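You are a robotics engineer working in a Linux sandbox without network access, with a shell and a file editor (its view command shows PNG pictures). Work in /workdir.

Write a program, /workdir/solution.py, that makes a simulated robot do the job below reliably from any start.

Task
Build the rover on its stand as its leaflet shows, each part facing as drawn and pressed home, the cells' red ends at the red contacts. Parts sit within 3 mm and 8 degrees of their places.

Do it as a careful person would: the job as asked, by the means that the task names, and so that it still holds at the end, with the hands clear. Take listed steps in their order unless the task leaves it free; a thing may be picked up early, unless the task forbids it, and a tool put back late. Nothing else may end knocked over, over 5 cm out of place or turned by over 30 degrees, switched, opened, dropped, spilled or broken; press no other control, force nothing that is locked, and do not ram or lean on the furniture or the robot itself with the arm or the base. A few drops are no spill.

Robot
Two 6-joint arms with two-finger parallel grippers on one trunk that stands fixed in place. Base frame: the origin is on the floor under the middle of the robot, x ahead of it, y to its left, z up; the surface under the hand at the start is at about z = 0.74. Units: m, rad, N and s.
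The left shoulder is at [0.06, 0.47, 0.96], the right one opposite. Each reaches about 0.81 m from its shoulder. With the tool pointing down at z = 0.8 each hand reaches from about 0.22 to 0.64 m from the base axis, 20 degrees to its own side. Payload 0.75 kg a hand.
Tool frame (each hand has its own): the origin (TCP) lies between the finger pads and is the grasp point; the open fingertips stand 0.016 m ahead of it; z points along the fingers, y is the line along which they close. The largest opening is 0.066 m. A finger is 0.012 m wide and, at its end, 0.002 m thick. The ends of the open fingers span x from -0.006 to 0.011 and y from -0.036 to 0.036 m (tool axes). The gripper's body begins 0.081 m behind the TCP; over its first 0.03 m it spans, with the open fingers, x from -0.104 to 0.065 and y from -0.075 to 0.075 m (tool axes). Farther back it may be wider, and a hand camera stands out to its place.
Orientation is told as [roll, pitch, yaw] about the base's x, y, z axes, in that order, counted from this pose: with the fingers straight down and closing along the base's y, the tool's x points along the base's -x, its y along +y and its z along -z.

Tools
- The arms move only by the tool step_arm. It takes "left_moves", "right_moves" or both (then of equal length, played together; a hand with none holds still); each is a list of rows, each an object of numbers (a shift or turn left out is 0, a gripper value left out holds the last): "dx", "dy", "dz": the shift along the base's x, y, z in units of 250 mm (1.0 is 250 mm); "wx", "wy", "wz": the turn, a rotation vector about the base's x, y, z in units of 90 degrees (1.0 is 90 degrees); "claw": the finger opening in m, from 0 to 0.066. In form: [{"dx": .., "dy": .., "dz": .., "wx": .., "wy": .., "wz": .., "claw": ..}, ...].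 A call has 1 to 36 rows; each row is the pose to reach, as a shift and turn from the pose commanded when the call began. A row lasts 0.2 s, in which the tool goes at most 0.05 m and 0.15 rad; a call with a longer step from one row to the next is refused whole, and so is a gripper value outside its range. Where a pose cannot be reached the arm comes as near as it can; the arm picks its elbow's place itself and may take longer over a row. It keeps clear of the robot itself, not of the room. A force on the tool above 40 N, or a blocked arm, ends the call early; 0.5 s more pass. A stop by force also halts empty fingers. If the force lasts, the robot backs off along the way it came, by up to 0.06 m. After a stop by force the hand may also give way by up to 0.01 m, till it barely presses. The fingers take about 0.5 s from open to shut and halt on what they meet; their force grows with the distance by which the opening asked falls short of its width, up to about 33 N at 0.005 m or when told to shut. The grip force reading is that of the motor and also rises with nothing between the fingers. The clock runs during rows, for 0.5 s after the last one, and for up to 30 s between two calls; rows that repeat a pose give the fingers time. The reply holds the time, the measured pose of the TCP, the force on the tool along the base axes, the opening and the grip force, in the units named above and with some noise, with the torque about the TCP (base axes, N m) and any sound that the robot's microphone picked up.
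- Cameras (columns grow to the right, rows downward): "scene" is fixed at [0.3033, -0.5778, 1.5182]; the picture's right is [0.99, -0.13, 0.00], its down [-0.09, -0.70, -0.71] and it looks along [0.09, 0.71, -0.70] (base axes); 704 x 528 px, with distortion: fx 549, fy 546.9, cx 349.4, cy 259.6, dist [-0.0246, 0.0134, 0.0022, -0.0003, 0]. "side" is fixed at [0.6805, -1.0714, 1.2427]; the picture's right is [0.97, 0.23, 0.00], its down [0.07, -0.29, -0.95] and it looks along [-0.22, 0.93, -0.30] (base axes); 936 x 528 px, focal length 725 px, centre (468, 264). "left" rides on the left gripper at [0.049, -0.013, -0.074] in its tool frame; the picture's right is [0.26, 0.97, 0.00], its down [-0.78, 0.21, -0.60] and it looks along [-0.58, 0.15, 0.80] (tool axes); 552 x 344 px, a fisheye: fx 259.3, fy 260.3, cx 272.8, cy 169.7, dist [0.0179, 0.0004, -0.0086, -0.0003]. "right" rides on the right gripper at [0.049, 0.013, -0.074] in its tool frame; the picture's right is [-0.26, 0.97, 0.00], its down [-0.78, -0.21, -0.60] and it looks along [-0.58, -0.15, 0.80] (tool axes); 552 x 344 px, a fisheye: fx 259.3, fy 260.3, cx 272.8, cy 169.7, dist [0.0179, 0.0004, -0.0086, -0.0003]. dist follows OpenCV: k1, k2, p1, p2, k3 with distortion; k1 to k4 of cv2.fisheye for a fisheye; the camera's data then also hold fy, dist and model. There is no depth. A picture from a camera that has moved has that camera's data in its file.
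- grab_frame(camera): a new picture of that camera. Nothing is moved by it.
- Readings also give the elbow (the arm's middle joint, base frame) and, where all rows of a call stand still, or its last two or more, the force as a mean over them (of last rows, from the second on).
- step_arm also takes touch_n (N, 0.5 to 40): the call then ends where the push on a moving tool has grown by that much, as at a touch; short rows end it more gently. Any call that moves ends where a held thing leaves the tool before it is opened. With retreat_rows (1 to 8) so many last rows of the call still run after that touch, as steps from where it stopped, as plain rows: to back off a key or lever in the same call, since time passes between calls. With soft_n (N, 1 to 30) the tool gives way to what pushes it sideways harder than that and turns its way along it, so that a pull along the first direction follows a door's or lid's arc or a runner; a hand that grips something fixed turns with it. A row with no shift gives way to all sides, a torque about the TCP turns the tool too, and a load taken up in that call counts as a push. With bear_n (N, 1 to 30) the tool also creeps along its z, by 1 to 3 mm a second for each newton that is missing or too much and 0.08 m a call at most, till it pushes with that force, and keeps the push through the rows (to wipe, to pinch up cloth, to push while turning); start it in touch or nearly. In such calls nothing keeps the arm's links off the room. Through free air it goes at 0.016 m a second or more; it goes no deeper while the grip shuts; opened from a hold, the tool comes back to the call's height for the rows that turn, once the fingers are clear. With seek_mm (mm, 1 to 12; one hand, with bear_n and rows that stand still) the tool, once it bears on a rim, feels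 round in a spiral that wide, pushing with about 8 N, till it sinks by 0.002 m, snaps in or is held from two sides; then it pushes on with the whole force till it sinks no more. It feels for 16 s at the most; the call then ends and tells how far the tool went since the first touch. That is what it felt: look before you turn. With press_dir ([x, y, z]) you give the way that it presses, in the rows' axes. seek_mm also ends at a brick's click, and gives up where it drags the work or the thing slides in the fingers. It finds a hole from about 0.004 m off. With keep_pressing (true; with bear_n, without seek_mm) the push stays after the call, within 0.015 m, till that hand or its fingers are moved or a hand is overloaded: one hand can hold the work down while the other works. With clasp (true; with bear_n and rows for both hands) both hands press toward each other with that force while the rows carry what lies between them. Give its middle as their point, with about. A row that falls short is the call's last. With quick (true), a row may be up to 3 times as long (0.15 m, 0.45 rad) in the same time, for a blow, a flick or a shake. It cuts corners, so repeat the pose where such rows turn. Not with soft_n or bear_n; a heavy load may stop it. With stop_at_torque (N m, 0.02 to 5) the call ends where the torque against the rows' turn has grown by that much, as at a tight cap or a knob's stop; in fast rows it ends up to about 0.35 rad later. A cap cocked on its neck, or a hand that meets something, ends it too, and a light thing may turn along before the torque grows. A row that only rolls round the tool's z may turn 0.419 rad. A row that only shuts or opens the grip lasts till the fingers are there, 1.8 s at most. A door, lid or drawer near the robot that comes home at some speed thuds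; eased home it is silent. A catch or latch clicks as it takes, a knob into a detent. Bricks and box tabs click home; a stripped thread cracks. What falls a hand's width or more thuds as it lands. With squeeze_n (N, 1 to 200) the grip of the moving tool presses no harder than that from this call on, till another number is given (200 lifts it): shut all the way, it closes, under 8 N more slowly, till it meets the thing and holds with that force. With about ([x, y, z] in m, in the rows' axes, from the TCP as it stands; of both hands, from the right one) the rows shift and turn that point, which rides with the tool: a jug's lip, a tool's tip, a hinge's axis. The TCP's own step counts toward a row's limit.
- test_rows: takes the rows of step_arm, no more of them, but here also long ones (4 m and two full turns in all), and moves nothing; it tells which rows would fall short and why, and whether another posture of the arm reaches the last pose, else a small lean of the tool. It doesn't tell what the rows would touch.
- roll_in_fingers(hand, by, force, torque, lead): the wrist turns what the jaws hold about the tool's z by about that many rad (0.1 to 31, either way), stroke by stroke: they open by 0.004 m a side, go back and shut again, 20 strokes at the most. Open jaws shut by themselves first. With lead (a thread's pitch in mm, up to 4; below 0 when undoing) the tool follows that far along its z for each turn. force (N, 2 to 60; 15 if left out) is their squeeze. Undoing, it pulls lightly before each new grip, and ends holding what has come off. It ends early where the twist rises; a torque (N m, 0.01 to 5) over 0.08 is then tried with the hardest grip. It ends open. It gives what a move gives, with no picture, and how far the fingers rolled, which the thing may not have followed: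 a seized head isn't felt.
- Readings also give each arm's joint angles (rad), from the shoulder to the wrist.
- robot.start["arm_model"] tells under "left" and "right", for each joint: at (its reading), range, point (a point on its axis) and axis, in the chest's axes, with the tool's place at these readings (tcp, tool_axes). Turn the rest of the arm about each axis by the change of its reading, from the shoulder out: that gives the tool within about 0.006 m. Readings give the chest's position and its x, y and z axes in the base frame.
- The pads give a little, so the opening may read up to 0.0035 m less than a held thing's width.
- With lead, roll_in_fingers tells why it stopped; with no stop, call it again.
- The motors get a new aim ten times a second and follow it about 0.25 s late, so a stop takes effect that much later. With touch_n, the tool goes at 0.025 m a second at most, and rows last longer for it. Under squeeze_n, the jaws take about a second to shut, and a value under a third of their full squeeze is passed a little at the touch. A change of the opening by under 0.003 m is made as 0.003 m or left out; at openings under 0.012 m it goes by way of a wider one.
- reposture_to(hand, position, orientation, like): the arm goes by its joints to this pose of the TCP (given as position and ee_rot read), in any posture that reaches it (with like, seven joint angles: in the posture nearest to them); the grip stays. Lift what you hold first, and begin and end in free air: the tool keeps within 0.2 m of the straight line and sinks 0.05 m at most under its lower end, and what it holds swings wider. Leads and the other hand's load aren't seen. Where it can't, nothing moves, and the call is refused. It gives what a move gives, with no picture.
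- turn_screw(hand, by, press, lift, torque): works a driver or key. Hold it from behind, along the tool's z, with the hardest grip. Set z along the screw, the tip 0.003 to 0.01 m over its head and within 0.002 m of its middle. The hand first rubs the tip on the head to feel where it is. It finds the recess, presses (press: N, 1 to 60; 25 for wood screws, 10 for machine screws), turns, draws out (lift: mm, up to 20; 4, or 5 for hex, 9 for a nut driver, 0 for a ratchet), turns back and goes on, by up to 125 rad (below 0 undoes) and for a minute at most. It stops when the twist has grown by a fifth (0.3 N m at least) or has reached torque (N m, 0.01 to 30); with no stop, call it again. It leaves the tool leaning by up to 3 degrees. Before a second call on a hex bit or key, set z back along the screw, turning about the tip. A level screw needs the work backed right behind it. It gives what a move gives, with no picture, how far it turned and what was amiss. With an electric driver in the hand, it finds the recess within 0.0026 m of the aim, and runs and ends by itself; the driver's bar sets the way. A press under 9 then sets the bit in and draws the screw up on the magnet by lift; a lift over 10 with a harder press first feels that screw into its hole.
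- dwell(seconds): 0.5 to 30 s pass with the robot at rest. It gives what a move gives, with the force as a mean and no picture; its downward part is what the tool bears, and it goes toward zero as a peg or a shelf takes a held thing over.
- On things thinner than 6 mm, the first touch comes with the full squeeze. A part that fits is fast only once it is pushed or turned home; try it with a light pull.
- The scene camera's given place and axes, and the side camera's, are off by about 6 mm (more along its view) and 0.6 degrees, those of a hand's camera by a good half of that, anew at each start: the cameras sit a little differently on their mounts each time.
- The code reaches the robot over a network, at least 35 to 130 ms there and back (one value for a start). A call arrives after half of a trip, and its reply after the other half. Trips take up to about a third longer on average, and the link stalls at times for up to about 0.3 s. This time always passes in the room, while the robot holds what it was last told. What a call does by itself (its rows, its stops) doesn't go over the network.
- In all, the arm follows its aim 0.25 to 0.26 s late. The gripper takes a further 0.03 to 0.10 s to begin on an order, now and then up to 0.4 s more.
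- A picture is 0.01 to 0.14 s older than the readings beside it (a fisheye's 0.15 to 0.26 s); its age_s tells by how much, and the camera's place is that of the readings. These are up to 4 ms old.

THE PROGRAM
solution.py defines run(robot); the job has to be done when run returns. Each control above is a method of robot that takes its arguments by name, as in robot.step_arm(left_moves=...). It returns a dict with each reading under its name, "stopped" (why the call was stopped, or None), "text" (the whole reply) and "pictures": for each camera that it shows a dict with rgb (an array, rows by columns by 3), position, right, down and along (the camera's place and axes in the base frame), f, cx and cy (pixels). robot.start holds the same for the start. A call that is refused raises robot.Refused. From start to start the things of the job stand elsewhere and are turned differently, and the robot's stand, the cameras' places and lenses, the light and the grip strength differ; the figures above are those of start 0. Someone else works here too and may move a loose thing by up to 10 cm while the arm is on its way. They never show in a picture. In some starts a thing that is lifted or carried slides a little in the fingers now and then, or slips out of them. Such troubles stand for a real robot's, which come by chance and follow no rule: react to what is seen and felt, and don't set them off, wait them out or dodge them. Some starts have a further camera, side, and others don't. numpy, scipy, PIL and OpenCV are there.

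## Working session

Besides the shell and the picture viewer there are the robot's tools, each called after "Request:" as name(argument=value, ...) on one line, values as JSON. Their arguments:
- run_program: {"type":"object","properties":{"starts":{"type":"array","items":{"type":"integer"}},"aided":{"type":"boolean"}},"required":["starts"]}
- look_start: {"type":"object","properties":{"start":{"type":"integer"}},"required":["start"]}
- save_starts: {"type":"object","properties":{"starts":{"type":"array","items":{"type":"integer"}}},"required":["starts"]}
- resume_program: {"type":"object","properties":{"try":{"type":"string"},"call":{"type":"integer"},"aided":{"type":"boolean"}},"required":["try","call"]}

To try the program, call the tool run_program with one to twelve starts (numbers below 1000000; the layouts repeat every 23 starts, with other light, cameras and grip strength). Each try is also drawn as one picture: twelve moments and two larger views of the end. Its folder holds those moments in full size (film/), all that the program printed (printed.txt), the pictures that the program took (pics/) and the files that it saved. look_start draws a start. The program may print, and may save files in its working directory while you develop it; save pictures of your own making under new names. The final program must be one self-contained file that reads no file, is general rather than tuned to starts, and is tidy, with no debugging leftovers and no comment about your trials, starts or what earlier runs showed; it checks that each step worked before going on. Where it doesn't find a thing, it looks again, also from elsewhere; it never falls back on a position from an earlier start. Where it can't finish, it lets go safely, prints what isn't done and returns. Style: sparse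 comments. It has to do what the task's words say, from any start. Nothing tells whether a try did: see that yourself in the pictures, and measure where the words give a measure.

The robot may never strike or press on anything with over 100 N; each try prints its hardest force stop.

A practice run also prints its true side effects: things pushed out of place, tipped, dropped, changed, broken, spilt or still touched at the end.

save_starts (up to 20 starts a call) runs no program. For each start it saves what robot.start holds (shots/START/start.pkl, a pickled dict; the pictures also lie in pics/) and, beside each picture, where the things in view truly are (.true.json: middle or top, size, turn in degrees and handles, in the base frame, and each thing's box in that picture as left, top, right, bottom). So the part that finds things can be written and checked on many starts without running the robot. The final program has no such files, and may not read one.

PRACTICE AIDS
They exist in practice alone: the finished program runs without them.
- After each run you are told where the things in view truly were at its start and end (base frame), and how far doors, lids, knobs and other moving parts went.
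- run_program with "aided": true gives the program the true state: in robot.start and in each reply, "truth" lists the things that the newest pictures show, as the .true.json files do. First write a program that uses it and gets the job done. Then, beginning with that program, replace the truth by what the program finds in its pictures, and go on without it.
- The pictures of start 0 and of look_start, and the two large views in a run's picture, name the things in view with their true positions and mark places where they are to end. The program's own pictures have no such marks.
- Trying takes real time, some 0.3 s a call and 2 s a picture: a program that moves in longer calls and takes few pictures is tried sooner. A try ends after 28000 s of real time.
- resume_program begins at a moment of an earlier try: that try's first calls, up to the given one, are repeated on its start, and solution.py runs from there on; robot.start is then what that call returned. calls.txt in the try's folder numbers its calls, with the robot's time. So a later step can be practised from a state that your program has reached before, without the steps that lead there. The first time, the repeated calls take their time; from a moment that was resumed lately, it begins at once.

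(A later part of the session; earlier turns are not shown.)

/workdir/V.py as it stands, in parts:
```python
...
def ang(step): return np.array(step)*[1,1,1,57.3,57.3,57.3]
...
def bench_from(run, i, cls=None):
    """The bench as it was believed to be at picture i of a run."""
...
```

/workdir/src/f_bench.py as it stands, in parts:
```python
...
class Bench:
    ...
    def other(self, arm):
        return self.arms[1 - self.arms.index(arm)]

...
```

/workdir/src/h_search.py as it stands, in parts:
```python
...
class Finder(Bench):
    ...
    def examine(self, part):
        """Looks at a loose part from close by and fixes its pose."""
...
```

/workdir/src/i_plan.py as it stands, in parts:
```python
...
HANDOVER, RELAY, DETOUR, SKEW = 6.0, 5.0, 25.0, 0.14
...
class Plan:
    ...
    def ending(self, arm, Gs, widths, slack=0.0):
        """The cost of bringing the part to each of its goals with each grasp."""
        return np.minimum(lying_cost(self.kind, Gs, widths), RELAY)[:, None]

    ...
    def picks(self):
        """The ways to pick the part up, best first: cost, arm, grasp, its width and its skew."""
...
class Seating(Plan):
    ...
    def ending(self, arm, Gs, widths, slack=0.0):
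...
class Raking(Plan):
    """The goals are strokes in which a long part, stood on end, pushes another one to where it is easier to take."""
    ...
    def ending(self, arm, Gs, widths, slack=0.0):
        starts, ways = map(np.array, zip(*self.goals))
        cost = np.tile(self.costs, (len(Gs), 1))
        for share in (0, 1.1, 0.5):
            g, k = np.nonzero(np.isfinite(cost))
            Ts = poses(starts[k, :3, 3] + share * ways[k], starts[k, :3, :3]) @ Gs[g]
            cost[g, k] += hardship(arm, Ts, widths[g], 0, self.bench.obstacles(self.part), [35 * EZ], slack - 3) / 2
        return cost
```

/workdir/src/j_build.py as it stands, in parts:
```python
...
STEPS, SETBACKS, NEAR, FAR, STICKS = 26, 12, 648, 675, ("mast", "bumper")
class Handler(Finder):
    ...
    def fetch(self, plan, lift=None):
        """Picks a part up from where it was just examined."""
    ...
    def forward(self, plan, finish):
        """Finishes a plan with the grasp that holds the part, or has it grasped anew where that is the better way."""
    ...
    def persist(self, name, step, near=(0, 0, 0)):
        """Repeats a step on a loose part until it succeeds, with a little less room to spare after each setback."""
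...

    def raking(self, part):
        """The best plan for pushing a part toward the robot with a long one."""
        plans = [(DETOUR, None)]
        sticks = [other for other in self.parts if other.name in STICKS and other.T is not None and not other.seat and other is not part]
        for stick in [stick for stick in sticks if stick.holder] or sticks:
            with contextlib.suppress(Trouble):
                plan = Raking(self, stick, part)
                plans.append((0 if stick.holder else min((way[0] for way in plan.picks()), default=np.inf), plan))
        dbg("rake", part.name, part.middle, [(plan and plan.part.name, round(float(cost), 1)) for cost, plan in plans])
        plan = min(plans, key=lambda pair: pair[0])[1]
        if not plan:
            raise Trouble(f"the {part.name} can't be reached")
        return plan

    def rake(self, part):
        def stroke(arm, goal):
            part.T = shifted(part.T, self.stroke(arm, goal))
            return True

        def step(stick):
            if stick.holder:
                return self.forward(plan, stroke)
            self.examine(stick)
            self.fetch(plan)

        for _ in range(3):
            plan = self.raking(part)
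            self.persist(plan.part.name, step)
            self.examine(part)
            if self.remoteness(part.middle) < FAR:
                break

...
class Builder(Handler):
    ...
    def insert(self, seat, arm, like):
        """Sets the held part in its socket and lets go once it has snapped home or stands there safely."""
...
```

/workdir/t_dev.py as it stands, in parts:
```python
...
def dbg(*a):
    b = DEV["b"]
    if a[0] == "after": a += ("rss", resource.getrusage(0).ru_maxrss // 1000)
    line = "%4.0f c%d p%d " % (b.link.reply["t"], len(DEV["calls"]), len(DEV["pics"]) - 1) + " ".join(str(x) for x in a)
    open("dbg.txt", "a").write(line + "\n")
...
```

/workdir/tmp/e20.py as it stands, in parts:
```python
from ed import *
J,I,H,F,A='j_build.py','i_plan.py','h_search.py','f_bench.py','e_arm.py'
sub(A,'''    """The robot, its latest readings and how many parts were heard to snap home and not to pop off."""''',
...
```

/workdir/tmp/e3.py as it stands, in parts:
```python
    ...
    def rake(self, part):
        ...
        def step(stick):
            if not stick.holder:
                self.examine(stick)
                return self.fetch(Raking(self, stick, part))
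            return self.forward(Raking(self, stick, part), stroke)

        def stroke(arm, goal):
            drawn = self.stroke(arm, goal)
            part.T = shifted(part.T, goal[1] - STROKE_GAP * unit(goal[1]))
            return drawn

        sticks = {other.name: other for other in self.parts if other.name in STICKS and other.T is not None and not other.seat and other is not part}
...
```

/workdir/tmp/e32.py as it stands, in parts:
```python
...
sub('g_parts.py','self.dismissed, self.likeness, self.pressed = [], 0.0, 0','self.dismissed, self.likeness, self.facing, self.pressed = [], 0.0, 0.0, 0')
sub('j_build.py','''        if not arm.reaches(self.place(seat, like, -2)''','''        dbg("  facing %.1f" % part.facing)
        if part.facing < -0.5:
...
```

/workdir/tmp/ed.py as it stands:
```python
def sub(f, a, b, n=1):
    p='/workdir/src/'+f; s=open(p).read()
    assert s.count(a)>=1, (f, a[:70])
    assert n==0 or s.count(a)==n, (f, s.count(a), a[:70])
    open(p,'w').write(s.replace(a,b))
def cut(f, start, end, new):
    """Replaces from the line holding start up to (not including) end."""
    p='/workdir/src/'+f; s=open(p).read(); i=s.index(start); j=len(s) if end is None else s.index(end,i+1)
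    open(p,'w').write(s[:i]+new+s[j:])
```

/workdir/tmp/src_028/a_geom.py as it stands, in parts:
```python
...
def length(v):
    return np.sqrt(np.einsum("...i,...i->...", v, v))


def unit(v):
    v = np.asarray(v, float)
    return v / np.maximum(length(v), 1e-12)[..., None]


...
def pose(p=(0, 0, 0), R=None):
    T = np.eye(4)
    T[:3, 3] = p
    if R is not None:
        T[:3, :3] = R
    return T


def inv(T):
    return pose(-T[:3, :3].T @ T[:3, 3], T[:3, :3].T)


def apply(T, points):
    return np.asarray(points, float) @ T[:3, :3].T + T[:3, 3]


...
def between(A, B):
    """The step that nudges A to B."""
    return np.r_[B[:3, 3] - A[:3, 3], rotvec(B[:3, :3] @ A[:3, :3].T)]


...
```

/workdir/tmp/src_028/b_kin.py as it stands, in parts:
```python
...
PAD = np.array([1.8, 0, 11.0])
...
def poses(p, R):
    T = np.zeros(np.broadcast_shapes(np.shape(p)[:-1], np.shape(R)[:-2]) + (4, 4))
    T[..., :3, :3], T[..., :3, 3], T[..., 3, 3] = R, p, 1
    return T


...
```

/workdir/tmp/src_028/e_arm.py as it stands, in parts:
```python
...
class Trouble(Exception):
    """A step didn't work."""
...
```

```bash
cd /workdir; cat src/g_parts.py; cat src/b_kin.py
```

```text
# ---------------------------------------------------------------- parts

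class Kind:
    """A kind of part: its shape, telling colours, the side it lies safely on, where to pinch it and its symmetry."""

    def __init__(self, solids, keys, underside, pinches, turns=1, axis=EZ, flips=False, edge=(0, 0, 0)):
        self.shape, self.keys, self.axis, self.round = Shape(solids, 0.7), keys, axis, turns > 4
        self.pinches, self.edge = pinches, edge
        shape = self.shape
        self.symmetries = np.array([pose(shape.middle, rot(axis * 2 * np.pi * k / turns) @ flip) @ pose(-shape.middle)
                                    for flip in [np.eye(3), rot(EZ * np.pi)][:1 + flips] for k in range(turns)])
        self.tip = self.symmetries[:, :3, 3].mean(0)
        self.skin = shape.points[np.argsort(shape.lot)[:70]]
        self.corners = shape.vertices[ConvexHull(shape.vertices).vertices]
        mass = shape.halves.prod(1)
        self.centre = mass @ shape.centres / mass.sum()
        planes = hull(self.corners)[0]
        heights = -(planes[:, :3] @ self.centre + planes[:, 3])
        self.downs = np.array([n for n, h in zip(planes[:, :3], heights) if (planes[:, :3] @ n * h - heights).max() < 1e-3])
        self.rests = []
        for down in self.downs:
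            if all((self.symmetries[:, :3, :3] @ down @ R[2]).min() > -0.98 for R in self.rests):
                self.rests.append(swing(down, -EZ))
        self.lying = self.laid(swing(self.downs[np.argmax(self.downs @ underside)], -EZ), np.zeros(3))

    def grasps(self):
        return Grasps(self)

    def edgewise(self, Gs):
        """Whether grasps hold the part by a thin edge, which a hard squeeze could shoot out of the fingers."""
        return np.abs(Gs[..., :3, 1] @ self.edge) > 0.9

    def lowest(self, Ts):
        return (Ts[..., 2, :3] @ self.corners.T).min(-1) + Ts[..., 2, 3]

    def laid(self, R, spot, floor=0.0):
        """Poses with the given rotations, their middle over a spot and their lowest point on a floor."""
        Ts = poses(spot - R @ self.shape.middle, R)
        Ts[..., 2, 3] += floor - self.lowest(Ts)
        return Ts

    def unrest(self, Ts):
        """How far poses are from lying flat on the mat, from 0 to 1."""
        tilt = np.arccos(np.clip((-Ts[:, 2, :3] @ self.downs.T).max(1), -1, 1))
        return 1 - np.exp(-(tilt / (10 * DEG)) ** 2 - (self.lowest(Ts) / 5) ** 2)

    def gap(self, A, B):
        """Shift of the middle and turn from pose A to pose B, symmetry aside."""
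        traces = np.einsum("ij,kij->k", A[:3, :3].T @ B[:3, :3], self.symmetries[:, :3, :3])
        turn = np.arccos(np.clip((traces.max() - 1) / 2, -1, 1))
        if self.round:
            cosine = (A[:3, :3] @ self.axis) @ (B[:3, :3] @ self.axis)
            turn = np.arccos(min(1, abs(cosine) if len(self.symmetries) > 24 else max(cosine, -1)))
        return np.linalg.norm(apply(A, self.shape.middle) - apply(B, self.shape.middle)), turn

    def distinct(self, Ts, count, shift, turn):
        kept = []
        for T in Ts:
            if len(kept) < count and all((np.array(self.gap(K, T)) > (shift, turn * DEG)).any() for K in kept):
                kept.append(T)
        return np.array(kept)

    def scorer(self, pictures, spot, reach):
        clues = [Clues(picture, spot, self.shape.radius + reach) for picture in pictures]
        support = supporter(self.shape, clues, 1.0 if self.keys else 2.0)
        return lambda Ts, spread: (support(Ts, spread) - 0.12 * self.unrest(Ts)
                                   - 0.05 * np.maximum(-self.lowest(Ts) - 2 - spread / 2, 0))

    def guesses(self, score, spot, doubt, known=()):
        """Likely poses of a loose part whose middle is about doubt mm from a spot; the best comes first."""
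        R = (about(2, np.arange(36) * 10 * DEG)[:, None] @ np.array(self.rests)).reshape(-1, 3, 3)
        R = np.concatenate([np.resize(R, (1300, 3, 3)), Rotation.random(900, random_state=RANDOM).as_matrix()])
        Ts = self.laid(R, spot + RANDOM.normal(size=(len(R), 3)) * doubt * 0.6)
        lift = np.maximum(spot[2] - Ts[:, 2, :3] @ self.shape.middle - Ts[:, 2, 3], 0)
        Ts[:, 2, 3] += lift * (RANDOM.random(len(Ts)) < 0.4)
        size = max(2.5, self.shape.radius / 6)
        Ts = self.distinct(Ts[np.argsort(-score(Ts, max(size, doubt / 2)))[:200]], 14, 2.5 * size, 28)
        Ts = np.concatenate([Ts, np.reshape(known, (-1, 4, 4))])
        turn = min(14, 400 / self.shape.radius)
        Ts = anneal(score, Ts, self.shape.middle, size * np.array([1, 0.8, 0.6, 0.5]), turn * np.array([1, 0.8, 0.6, 0.5]))[0]
        R = Ts[0, :3, :3] @ np.concatenate([about(axis, np.arange(1, 18) * 20 * DEG) for axis in range(3)])
        turned = self.laid(R, apply(Ts[0], self.shape.middle), max(self.lowest(Ts[0]), 0))
        Ts = np.concatenate([self.distinct(Ts, 5, size, 15), self.distinct(turned[np.argsort(-score(turned, size))], 4, size, 15)])
        scale = np.array([0.5, 0.4, 0.3, 0.2, 0.15])
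        return anneal(score, Ts, self.shape.middle, size * scale, turn * scale, 36)


class Grasps:
    """Tool poses in a part's frame that pinch it, with their widths and costs."""

    def __init__(self, kind):
        Ts, widths, costs, family = map(np.concatenate, zip(*itertools.starmap(self.pinching, kind.pinches)))
        centres, radii = hand_at(Ts, widths + 6)
        free = clearance([(kind.shape, pose())], centres, radii, 3) > 0
        self.Ts, self.widths, self.costs = Ts[free], widths[free], costs[free]
        self.family = np.unique(family[free], axis=0, return_inverse=True)[1].ravel()
        self.laying = lying_cost(kind, self.Ts, self.widths)

    @staticmethod
    def pinching(axis, centre, half, cost):
        """Grasps across a block: from all round, at several spots and depths."""
        closing, half = np.eye(3)["xyz".index(axis)], np.array(half, float)
        u, v = np.eye(3)[closing == 0]
        spots = [np.linspace(-1, 1, n) * (h - 3) if n > 1 else [0] for h in (half @ u, half @ v) for n in [min(int(h / 5.5) * 2 + 1, 5)]]
        angle, flip, a, b, back = np.array(list(itertools.product(range(0, 360, 15), (-1, 1), *spots, (0, 1.2, 2.4, 3.6)))).T
        y, z = np.outer(flip, closing), np.outer(np.cos(angle * DEG), u) + np.outer(np.sin(angle * DEG), v)
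        R = np.stack([np.cross(y, z), y, z], -1)
        pads = np.outer(a, u) + np.outer(b, v) - back[:, None] * z
        patch = np.array([(i, 0, k) for i in range(-4, 5, 2) for k in range(-4, 5, 2)]) @ R.transpose(0, 2, 1) + pads[:, None]
        overlap = np.clip((half - np.abs(patch)) / 2 + 0.5, 0, 1)[..., closing == 0].prod(2).mean(1)
        overlap /= overlap.max()
        family = np.c_[angle // 30, flip, (pads + centre + back[:, None] * z) // 14, np.abs(y)]
        found = poses(pads + centre - R @ PAD, R), np.full(len(R), 2 * half @ closing), cost + 0.12 * back + 1.5 * (1 - overlap), family
        return [x[overlap > 0.4] for x in found]

    def best(self, costs, count):
        """Indices of the cheapest grasps that differ from each other."""
        order = np.argsort(costs)[:np.isfinite(costs).sum()]
        return order[np.sort(np.unique(self.family[order], return_index=True)[1])][:count]


def tightness(room):
    return np.where(room > 0.2, 1.5 * np.exp(-np.abs(room)), np.inf)


def lying_cost(kind, Ts, widths):
    """What it costs to set a part down on the mat, or take it from there, with each grasp."""
    centres, radii = hand_at(Ts, widths + 6)
    up = (kind.lying @ kind.symmetries)[:, 2]
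    up = np.unique(up.round(3), axis=0)
    return np.min([tightness((centres @ row[:3] + row[3] - radii).min(1)) + 2 * (1 + Ts[:, :3, 2] @ row[:3]) for row in up], 0)


# A pinch is a closing axis, the middle and half sizes of the block between the fingers, and a cost.
KINDS = {
    "cell": Kind(cell(), ("lime",), -EZ, [("x", (0, 0, 9), (9, 11, 4), 0)], 24, EY),
    "wheel": Kind(wheel(), ("yellow",), EY, [("x", (0, 0, 0), (27.7, 8, 4), 0), ("y", (0, 0, 21), (5.4, 10, 5), 0.5)], 24, EY, True),
    "computer": Kind(computer(), ("green",), -EZ, [
        ("y", (35.5, 0, 9.1), (8.4, 15.2, 7.5), 0.3), ("x", (35.5, 0, 9.1), (8.4, 10, 7.5), 0.6),
        ("y", (-27, 0, 5.6), (4.6, 14.7, 4), 0.5), ("x", (-27, 0, 5.6), (4.6, 10, 4), 0.5),
        ("y", (6, 0, 3.9), (5, 12.2, 2.3), 1), ("x", (6, 0, 3.9), (12.2, 5, 2.3), 1),
        ("z", (0, 22, 0.8), (25, 5, 0.8), 2.5), ("z", (0, -22, 0.8), (25, 5, 0.8), 2.5)]),
    "bumper": Kind(bumper(), ("red",), EX, [("x", (0, 0, 14), (6, 40, 6), 0), ("z", (0, 33, 14), (6, 13, 6), 0.3),
                                            ("z", (0, -33, 14), (6, 13, 6), 0.3)], 2),
    "motor board": Kind(motor_board(), ("red", "blue"), -EX, [
        ("y", (0, 0, 8.3), (12, 20, 0.8), 0.5), ("y", (-7, 0, 13.5), (4.3, 19.3, 5.2), 0.3),
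        ("x", (-7, 0, 14), (4.3, 5, 4.7), 0.5), ("x", (0, 0, 8.3), (12, 14, 0.8), 0.7),
        ("z", (7, 0, 8.5), (4, 5, 1.0), 2), ("y", (0, 0, 3.7), (2.2, 12.5, 3.7), 0.7)]),
    "range sensor": Kind(range_sensor(), ("teal",), -EX, [
        ("y", (0, 0, 21.5), (1.2, 22.5, 10.5), 0), ("x", (-6.2, 13, 21.8), (7.4, 5.4, 5.4), 0.3),
        ("x", (-6.2, -13, 21.8), (7.4, 5.4, 5.4), 0.3), ("y", (0, 0, 5.4), (1.2, 5, 5.4), 1)]),
    "fuse": Kind(fuse(), ("pink",), EX, [("y", (0, 0, 15), (2.5, 9.5, 5), 0), ("y", (0, 0, 10), (2.5, 9.5, 3), 0.3),
                                         ("x", (0, 0, 13.5), (2.5, 5, 6.5), 0.8), ("z", (0, 0, 10), (2.5, 5, 10), 1.5)], 2, edge=EZ),
    "heat sink": Kind(heat_sink(), ("copper",), -EZ, [("y", (0, 0, 8), (10, 10, 8), 0), ("z", (0, 0, 8), (10, 10, 8), 1)], 4),
    "lamp": Kind(lamp(), ("orange",), -EZ, [("y", (0, 0, 14), (4, 7, 6), 0), ("y", (0, 0, 4), (3, 3.5, 4), 1.5)], 24),
    "scanner": Kind(scanner(), ("white",), -EZ, [("y", (0, 0, 23), (4, 21, 11), 0), ("y", (0, 0, 6), (4, 6, 5.4), 1.5)], 24),
    "mast": Kind(mast(), (), -EX, [("y", (0, 0, 43), (5.4, 7, 28), 0), ("x", (0, 0, 43), (8, 5.4, 28), 0),
                                   ("y", (0, 0, 88), (9, 17, 13), 0.1), ("x", (0, 0, 98), (9, 13, 4), 0.8)]),
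}


class Part:
    """T is where it lies, None while that isn't known; grip is its pose in its holder's tool frame."""

    def __init__(self, name):
        self.name, self.kind = name, KINDS[name]
        self.shape, self.skin = self.kind.shape, self.kind.skin
        self.T = self.holder = self.grip = self.width = self.pinched = self.seat = None
        self.dismissed, self.likeness, self.facing, self.pressed = [], 0.0, 0.0, 0

    def taken(self, arm, grip, width, likeness):
        arm.load, self.holder, self.grip, self.width, self.likeness = self, arm, grip, width, likeness
        self.pinched = apply(inv(grip), PAD)

    @property
    def middle(self):
        return apply(self.T, self.shape.middle)


# A push beyond the end of the stand tips the chassis, unless a fingertip holds it down on one of the rests.
STAND_END, RESTS = -65.7, np.array([(74, 0), (42.6, 7), (42.6, -7)])


class Seat:
    """A part's place on the chassis: how high above it the part meets the rim and is surely in, and where to press it."""

    def __init__(self, name, at, depth, inside, tops, push=-EZ):
        self.name, self.T, self.depth, self.inside, self.tops, self.push = name, pose(at), depth, inside, tops, push
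        self.overhangs = at[0] < STAND_END


SEATS = [Seat("cell", (x, 0, 56.5), 16, 10, [(0, 0, 18)]) for x in (24.0, -9.8)]
SEATS += [Seat("fuse", (63.8, -28.8, 56.2), 7, 4.2, [(0, 0, 20)])]
SEATS += [Seat("lamp", (-58.55, y, 55.4), 8, 4.8, [(0, 0, 24)]) for y in (-30.75, 30.75)]
SEATS += [Seat("computer", (7.1, 0, 81.5), 6, 2.8, [(6, 0, 2.4), (-12, 0, 1.6)]),
          Seat("heat sink", (13.1, 0, 83.9), 4, 1.8, [(0, 0, 16)]),
          Seat("motor board", (-19.9, 0, 83.6), 7.5, 4.3, [(1, 0, 9.1), (-4.5, 5, 18.7), (-4.5, -5, 18.7)]),
          Seat("scanner", (86.6, 0, 65.5), 12, 8, [(-2, 0, 36)]),
          Seat("bumper", (-104.25, 0, 55.05), 8, 4.8, [(0, 0, 20)]),
          Seat("range sensor", (-81.4, 0, 58.4), 11, 7, [(0, 0, 32)]),
          Seat("mast", (-55.55, 0, 56.45), 12, 8, [(0, 0, 102)])]
SEATS += [Seat("wheel", (x, side * 56.7, 40.7), 12, 7, [(0, side * 9, 7)], -side * EY) for side in (-1, 1) for x in (59.0, -44.5)]
RACKED = {"cell": [pose((x, 159.8, 4)) for x in (-75.7, -115.7)], "wheel": [pose((92.2, 171 + 46 * k, 31.7)) for k in range(4)]}
# ---------------------------------------------------------------- kinematics

UPPER_ARM, FOREARM, HAND_LENGTH = np.array([59.6, 0, 300.0]), 300.0, 199.7
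JOINT_RANGE = np.array([(-3.05, 3.05), (-1.81, 1.22), (0.04, 3.1), (-3.05, 3.05), (-1.83, 2.2), (-3.05, 3.05)])
TOOL_DOWN = np.diag([-1.0, 1, -1])
PAD = np.array([1.8, 0, 11.0])


def within_range(q):
    return ((q > JOINT_RANGE[:, 0]) & (q < JOINT_RANGE[:, 1])).all()


def about(axis, angle):
    """Rotation matrices about a coordinate axis, for any array of angles."""
    i, j = (axis + 1) % 3, (axis + 2) % 3
    R = np.zeros(np.shape(angle) + (3, 3))
    R[..., axis, axis] = 1
    R[..., i, i] = R[..., j, j] = np.cos(angle)
    R[..., j, i] = np.sin(angle)
    R[..., i, j] = -R[..., j, i]
    return R


def poses(p, R):
    T = np.zeros(np.broadcast_shapes(np.shape(p)[:-1], np.shape(R)[:-2]) + (4, 4))
    T[..., :3, :3], T[..., :3, 3], T[..., 3, 3] = R, p, 1
    return T


class Chain:
    """One arm's six joints; side is -1 for the left arm and 1 for the right one."""

    def __init__(self, side, shoulder, heading=0.0):
        self.side, self.shoulder, self.heading = side, np.array(shoulder, float), heading

    def links(self, q):
        """Frames of the upper arm, forearm, wrist and tool; elbow and wrist points."""
        q = np.moveaxis(np.asarray(q, float), -1, 0)
        upper = about(2, self.side * q[0] + self.heading) @ about(1, q[1])
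        fore = upper @ about(1, q[2])
        wrist = fore @ about(2, self.side * q[3]) @ about(1, q[4])
        elbow = self.shoulder + upper @ UPPER_ARM
        return upper, fore, wrist, wrist @ about(2, self.side * q[5]), elbow, elbow + fore[..., 2] * FOREARM

    def forward(self, q):
        *_, R, _, wrist = self.links(q)
        return poses(wrist + R[..., 2] * HAND_LENGTH, R)

    def solve(self, T):
        """Joint angles with the elbow up, and the distance from shoulder to wrist."""
        R = T[..., :3, :3]
        w = T[..., :3, 3] - R[..., 2] * HAND_LENGTH - self.shoulder
        reach, upper = np.linalg.norm(w, axis=-1), np.linalg.norm(UPPER_ARM)
        crank = np.arctan2(UPPER_ARM[0], UPPER_ARM[2])
        bend = np.arccos(np.clip((reach ** 2 - upper ** 2 - FOREARM ** 2) / (2 * upper * FOREARM), -1, 1))
        waist = np.arctan2(w[..., 1], w[..., 0])
        lift = (np.arctan2(np.hypot(w[..., 0], w[..., 1]), w[..., 2]) - crank
                - np.arctan2(FOREARM * np.sin(bend), upper + FOREARM * np.cos(bend)))
        M = np.swapaxes(about(2, waist) @ about(1, lift + bend + crank), -1, -2) @ R
        q = [self.side * (waist - self.heading), lift, bend + crank, self.side * np.arctan2(M[..., 1, 2], M[..., 0, 2]),
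             np.arccos(np.clip(M[..., 2, 2], -1, 1)), self.side * np.arctan2(M[..., 2, 1], -M[..., 2, 0])]
        return np.stack(q, -1), reach

    def jacobian(self, q):
        """How the tool is nudged by each joint."""
        upper, fore, wrist, R, elbow, centre = self.links(q)
        axes = np.array([self.side * EZ, upper[:, 1], upper[:, 1], self.side * fore[:, 2], wrist[:, 1], self.side * R[:, 2]])
        levers = centre + R[:, 2] * HAND_LENGTH - np.array([self.shoulder, self.shoulder, elbow, centre, centre, centre])
        return np.c_[np.cross(axes, levers), axes].T


def nominal_mount(side):
    along, right = unit([-0.5768, -0.1527 * side, 0.8025]), unit([-0.256 * side, 0.9667, 0])
    down = unit(np.cross(along, right))
    return pose([48.7, 12.9 * side, -73.7], np.c_[np.cross(down, along), down, along])
```

```bash
cd /workdir; cat > tmp/rk.py <<'E'
import sys; sys.path.insert(0,'/workdir')
import V
from V import *
run='028_start118'
L,b=bench_from(run,21)
P={p.name:p for p in b.parts}
plan=Raking(b,P['bumper'],P['mast'])
print(len(plan.goals))
for arm in b.arms:
    v=plan.values[arm]; print(arm.name, np.isfinite(v).sum(), np.sort(v)[:5])
for pic in (31,36,41,46,77):
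    L2,b2=bench_from(run,pic); part=[p for p in b2.parts if p.holder][0]; arm=b.arms[part.holder.name=='right']
    G=inv(part.grip)
    print(pic, arm.name, G[:3,2], G[:3,1], apply(G,PAD), part.width, plan.ending(arm,G[None],np.array([part.width]),1.5).min())
    # nearest nominal
    gs=plan.grasps; best=None
    for s in plan.kind.symmetries:
        d=length((s@gs.Ts)[:,:3,:3]@PAD+(s@gs.Ts)[:,:3,3]-apply(G,PAD))+60*np.linalg.norm((s@gs.Ts)[:,:3,:3]-G[:3,:3],axis=(1,2))
        k=d.argmin()
        print('   nominal',d[k].round(1),plan.values[arm][k], plan.ending(arm,(s@gs.Ts[k])[None],gs.widths[k:k+1],1.5).min(), ang(between(s@gs.Ts[k]@pose(PAD),G@pose(PAD))))
E
OMP_NUM_THREADS=1 python tmp/rk.py
```

```text
34
left 196 [14.94 14.94 14.94 14.94 14.95]
right 0 [inf inf inf inf inf]
31 left [-0.71  0.71  0.  ] [ 0.  0. -1.] [  4.57 -44.15  14.  ] 13.0 inf
   nominal 0.8 inf inf [-0.12  0.55  0.    0.    0.    0.17]
   nominal 0.8 inf inf [-0.12  0.55  0.    0.    0.    0.17]
36 left [-0.71  0.71  0.  ] [ 0.  0. -1.] [  4.8  -45.04  14.  ] 12.799999999999999 inf
   nominal 0.5 inf inf [ 0.11 -0.34  0.    0.    0.   -0.07]
   nominal 0.5 inf inf [ 0.11 -0.34  0.    0.    0.   -0.07]
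41 left [-0.71  0.71  0.  ] [ 0.  0. -1.] [  4.89 -44.74  14.  ] 12.799999999999999 inf
   nominal 0.3 inf inf [ 0.2  -0.04  0.    0.    0.    0.07]
   nominal 0.3 inf inf [ 0.2  -0.04  0.    0.    0.    0.07]
46 left [ 0.71 -0.71  0.  ] [ 0.  0. -1.] [-3.99 44.74 14.  ] 13.0 inf
   nominal 0.8 inf inf [0.71 0.04 0.   0.   0.   0.06]
   nominal 0.8 inf inf [0.71 0.04 0.   0.   0.   0.06]
77 left [ 0.71 -0.71  0.  ] [ 0.  0. -1.] [-3.74 44.97 14.  ] 13.0 inf
   nominal 1.2 inf inf [ 0.96  0.27  0.    0.    0.   -0.14]
   nominal 1.2 inf inf [ 0.96  0.27  0.    0.    0.   -0.14]
```

```bash
cd /workdir/tmp; python - <<'E'
from ed import *
sub('i_plan.py','''            Ts = poses(starts[k, :3, 3] + share * ways[k], starts[k, :3, :3]) @ Gs[g]
''','''            Ts = poses(starts[k, :3, 3] + share * ways[k], starts[k, :3, :3]) @ Gs[g]
            # A stick may lean a little, which stretches the reach.
            Ts[:, :3, 3] += 4 * slack * unit(arm.chain.shoulder - Ts[:, :3, 3])
''')
sub('j_build.py','''                return self.forward(plan, stroke)
            self.examine(stick)
            self.fetch(plan)

        for _ in range(3):
            plan = self.raking(part)
            self.persist(plan.part.name, step)
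''','''                return self.forward(Raking(self, stick, part), stroke)
            self.examine(stick)
            self.fetch(Raking(self, stick, part))

        for _ in range(3):
            self.persist(self.stick_for(part).name, step)
''')
cut('j_build.py','    def raking(self, part):','    def rake(self, part):','''    def stick_for(self, part):
        """The long part with which this one is best pushed toward the robot."""
        sticks = [other for other in self.parts if other.name in STICKS and other.T is not None and not other.seat and other is not part]
        costs = {None: DETOUR}
        for stick in [stick for stick in sticks if stick.holder] or sticks:
            with contextlib.suppress(Trouble):
                plan = Raking(self, stick, part)
                costs[stick] = 0 if stick.holder else min((way[0] for way in plan.picks()), default=np.inf)
        dbg("rake", part.name, part.middle, [(stick and stick.name, round(float(cost), 1)) for stick, cost in costs.items()])
        stick = min(costs, key=costs.get)
        if not stick:
            raise Trouble(f"the {part.name} can't be reached")
        return stick

''')
E
cd ..; cat tmp/ed.py; sed -n '/def stick_for/,/def obtain/p' src/j_build.py; sed -i 's/^plan=Raking/t0=time.time(); plan=Raking/; s/^print(len(plan.goals))/print(len(plan.goals),time.time()-t0)/' tmp/rk.py; OMP_NUM_THREADS=1 python tmp/rk.py | grep -v nominal; tmp/s.sh 028_start127 'next|pick|rake|stroke|!!|aside' 150 | head -40
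```

```text
def sub(f, a, b, n=1):
    p='/workdir/src/'+f; s=open(p).read()
    assert s.count(a)>=1, (f, a[:70])
    assert n==0 or s.count(a)==n, (f, s.count(a), a[:70])
    open(p,'w').write(s.replace(a,b))
def cut(f, start, end, new):
    """Replaces from the line holding start up to (not including) end."""
    p='/workdir/src/'+f; s=open(p).read(); i=s.index(start); j=len(s) if end is None else s.index(end,i+1)
    open(p,'w').write(s[:i]+new+s[j:])
    def stick_for(self, part):
        """The long part with which this one is best pushed toward the robot."""
        sticks = [other for other in self.parts if other.name in STICKS and other.T is not None and not other.seat and other is not part]
        costs = {None: DETOUR}
        for stick in [stick for stick in sticks if stick.holder] or sticks:
            with contextlib.suppress(Trouble):
                plan = Raking(self, stick, part)
                costs[stick] = 0 if stick.holder else min((way[0] for way in plan.picks()), default=np.inf)
        dbg("rake", part.name, part.middle, [(stick and stick.name, round(float(cost), 1)) for stick, cost in costs.items()])
        stick = min(costs, key=costs.get)
        if not stick:
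            raise Trouble(f"the {part.name} can't be reached")
        return stick

    def rake(self, part):
        def stroke(arm, goal):
            part.T = shifted(part.T, self.stroke(arm, goal))
            return True

        def step(stick):
            if stick.holder:
                return self.forward(Raking(self, stick, part), stroke)
            self.examine(stick)
            self.fetch(Raking(self, stick, part))

        for _ in range(3):
            self.persist(self.stick_for(part).name, step)
            self.examine(part)
            if self.remoteness(part.middle) < FAR:
                break

    def obtain(self, plan):
34 1.6066040992736816
left 196 [14.94 14.94 14.94 14.94 14.95]
right 0 [inf inf inf inf inf]
31 left [-0.71  0.71  0.  ] [ 0.  0. -1.] [  4.57 -44.15  14.  ] 13.0 12.788952760043175
36 left [-0.71  0.71  0.  ] [ 0.  0. -1.] [  4.8  -45.04  14.  ] 12.799999999999999 12.784794139588776
41 left [-0.71  0.71  0.  ] [ 0.  0. -1.] [  4.89 -44.74  14.  ] 12.799999999999999 12.779498346618956
46 left [ 0.71 -0.71  0.  ] [ 0.  0. -1.] [-3.99 44.74 14.  ] 13.0 12.799857628413429
77 left [ 0.71 -0.71  0.  ] [ 0.  0. -1.] [-3.74 44.97 14.  ] 13.0 12.813266075110493
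 101 c44 p19 pick cell left cost 1.9 (0, 0) 18.0 [-1. 0. -0.3] [ 3.5 -0. 9.9] sunk 0.7 
 117 c57 p21 next cell left [('finish', 0.1)]
 155 c84 p29 pick cell left cost 1.4 (0, 0) 18.0 [ 0. -0. -1.] [ 0. 0. 12.6] sunk 1.0 
 172 c98 p31 next cell left [('finish', 0.1)]
 214 c128 p39 !! the fuse can't be reached
 221 c132 p41 !! the fuse can't be reached
 234 c137 p43 pick fuse left cost 20.0 (0, 0) 20.0 [ 1. -0. 0.] [-3.6 0. 10. ] sunk 0.1 
 249 c149 p45 next fuse left [('finish', inf), ('hand_over', 17.0), ('set_down', 15.7)]
 280 c165 p48 pick fuse right cost 10.2 (0, 0) 20.0 [-1. 0. 0.] [ 3.6 -0. 10. ] sunk 0.5 
 301 c181 p50 next fuse right [('finish', inf), ('hand_over', 8.6)]
 331 c200 p53 next fuse left [('finish', 0.8)]
 390 c232 p63 pick lamp right cost 0.9 (0, 0) 14.0 [-0.2 0.4 -0.9] [ 0. 0. 17.] sunk -0.1 
 409 c245 p65 next lamp right [('finish', 0.4)]
 451 c274 p73 pick lamp right cost 1.8 (0, 0) 14.0 [ 0.7 0.2 -0.7] [ 0. 0. 17.] sunk 0.9 
 469 c287 p75 next lamp right [('finish', 1.1)]
 512 c317 p83 pick computer left cost 2.1 (0, 0) 16.8 [ 0. -0. -1.] [35.5 0. 9.1] sunk 1.5 
 527 c329 p85 next computer left [('finish', 1.6)]
 573 c356 p93 pick heat sink left cost 0.5 (0, 0) 20.0 [ 0. 0.3 -1. ] [ 0. 0. 13.] sunk 0.4 
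 594 c370 p95 next heat sink left [('finish', 0.1)]
 633 c396 p103 pick motor board right cost 10.1 (0, 0) 2.0 [-1. -0.3 0. ] [8.2 0.3 8.5] sunk 0.8 
 654 c411 p105 next motor board right [('finish', inf), ('hand_over', 8.9)]
 688 c431 p108 next motor board left [('finish', 1.1)]
 735 c458 p116 pick scanner left cost 0.6 (0, 0) 42.0 [ 0.4 -0.3 -0.9] [ 0. 0. 27.] sunk 0.7 
 756 c475 p118 next scanner left [('finish', 0.5)]
 798 c505 p126 rake range sensor [ 135.7 -152.5 10.1] [(None, 25.0), ('bumper', 12.1), ('mast', 12.2)]
 814 c509 p128 pick bumper right cost 17.9 (0, 0) 12.0 [ 0. 0. -1.] [ -0. -37. 19.4] sunk -0.5 
 838 c521 p130 next bumper right [('stroke', inf), ('hand_over', 26.3), ('hand_over', 25.3), ('hand_over', 25.2)]
 885 c542 p133 next bumper left [('stroke', inf), ('hand_over', 19.6), ('hand_over', 19.2)]
 928 c563 p136 next bumper right [('stroke', 11.7), ('hand_over', 25.4)]
 948 c573 p137 stroke bumper right [ 33.6 -125.6 0. ] height 5.4
1003 c602 p142 aside bumper left [0.1] [ -3.8 231. 6. ]
1028 c616 p145 !! the range sensor can't be reached
1036 c620 p147 !! the range sensor can't be reached
1044 c624 p149 !! the range sensor can't be reached
1052 c628 p151 rake range sensor [ 170.4 -277.8 7.4] [(None, 25.0), ('bumper', 10.9), ('mast', 4.6)]
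1067 c632 p153 pick mast right cost 4.6 (0, 0) 34.0 [-1. 0. -0.3] [ 0. 0. 93.] sunk -0.3 
1083 c645 p155 next mast right [('stroke', 4.3)]
1101 c656 p156 stroke mast right [-25.9 -96.6 0. ] height 0.0
1125 c667 p159 !! the range sensor isn't where it was seen
1147 c675 p162 aside mast right [0.] [ -91.7 -106.1 9. ]
```

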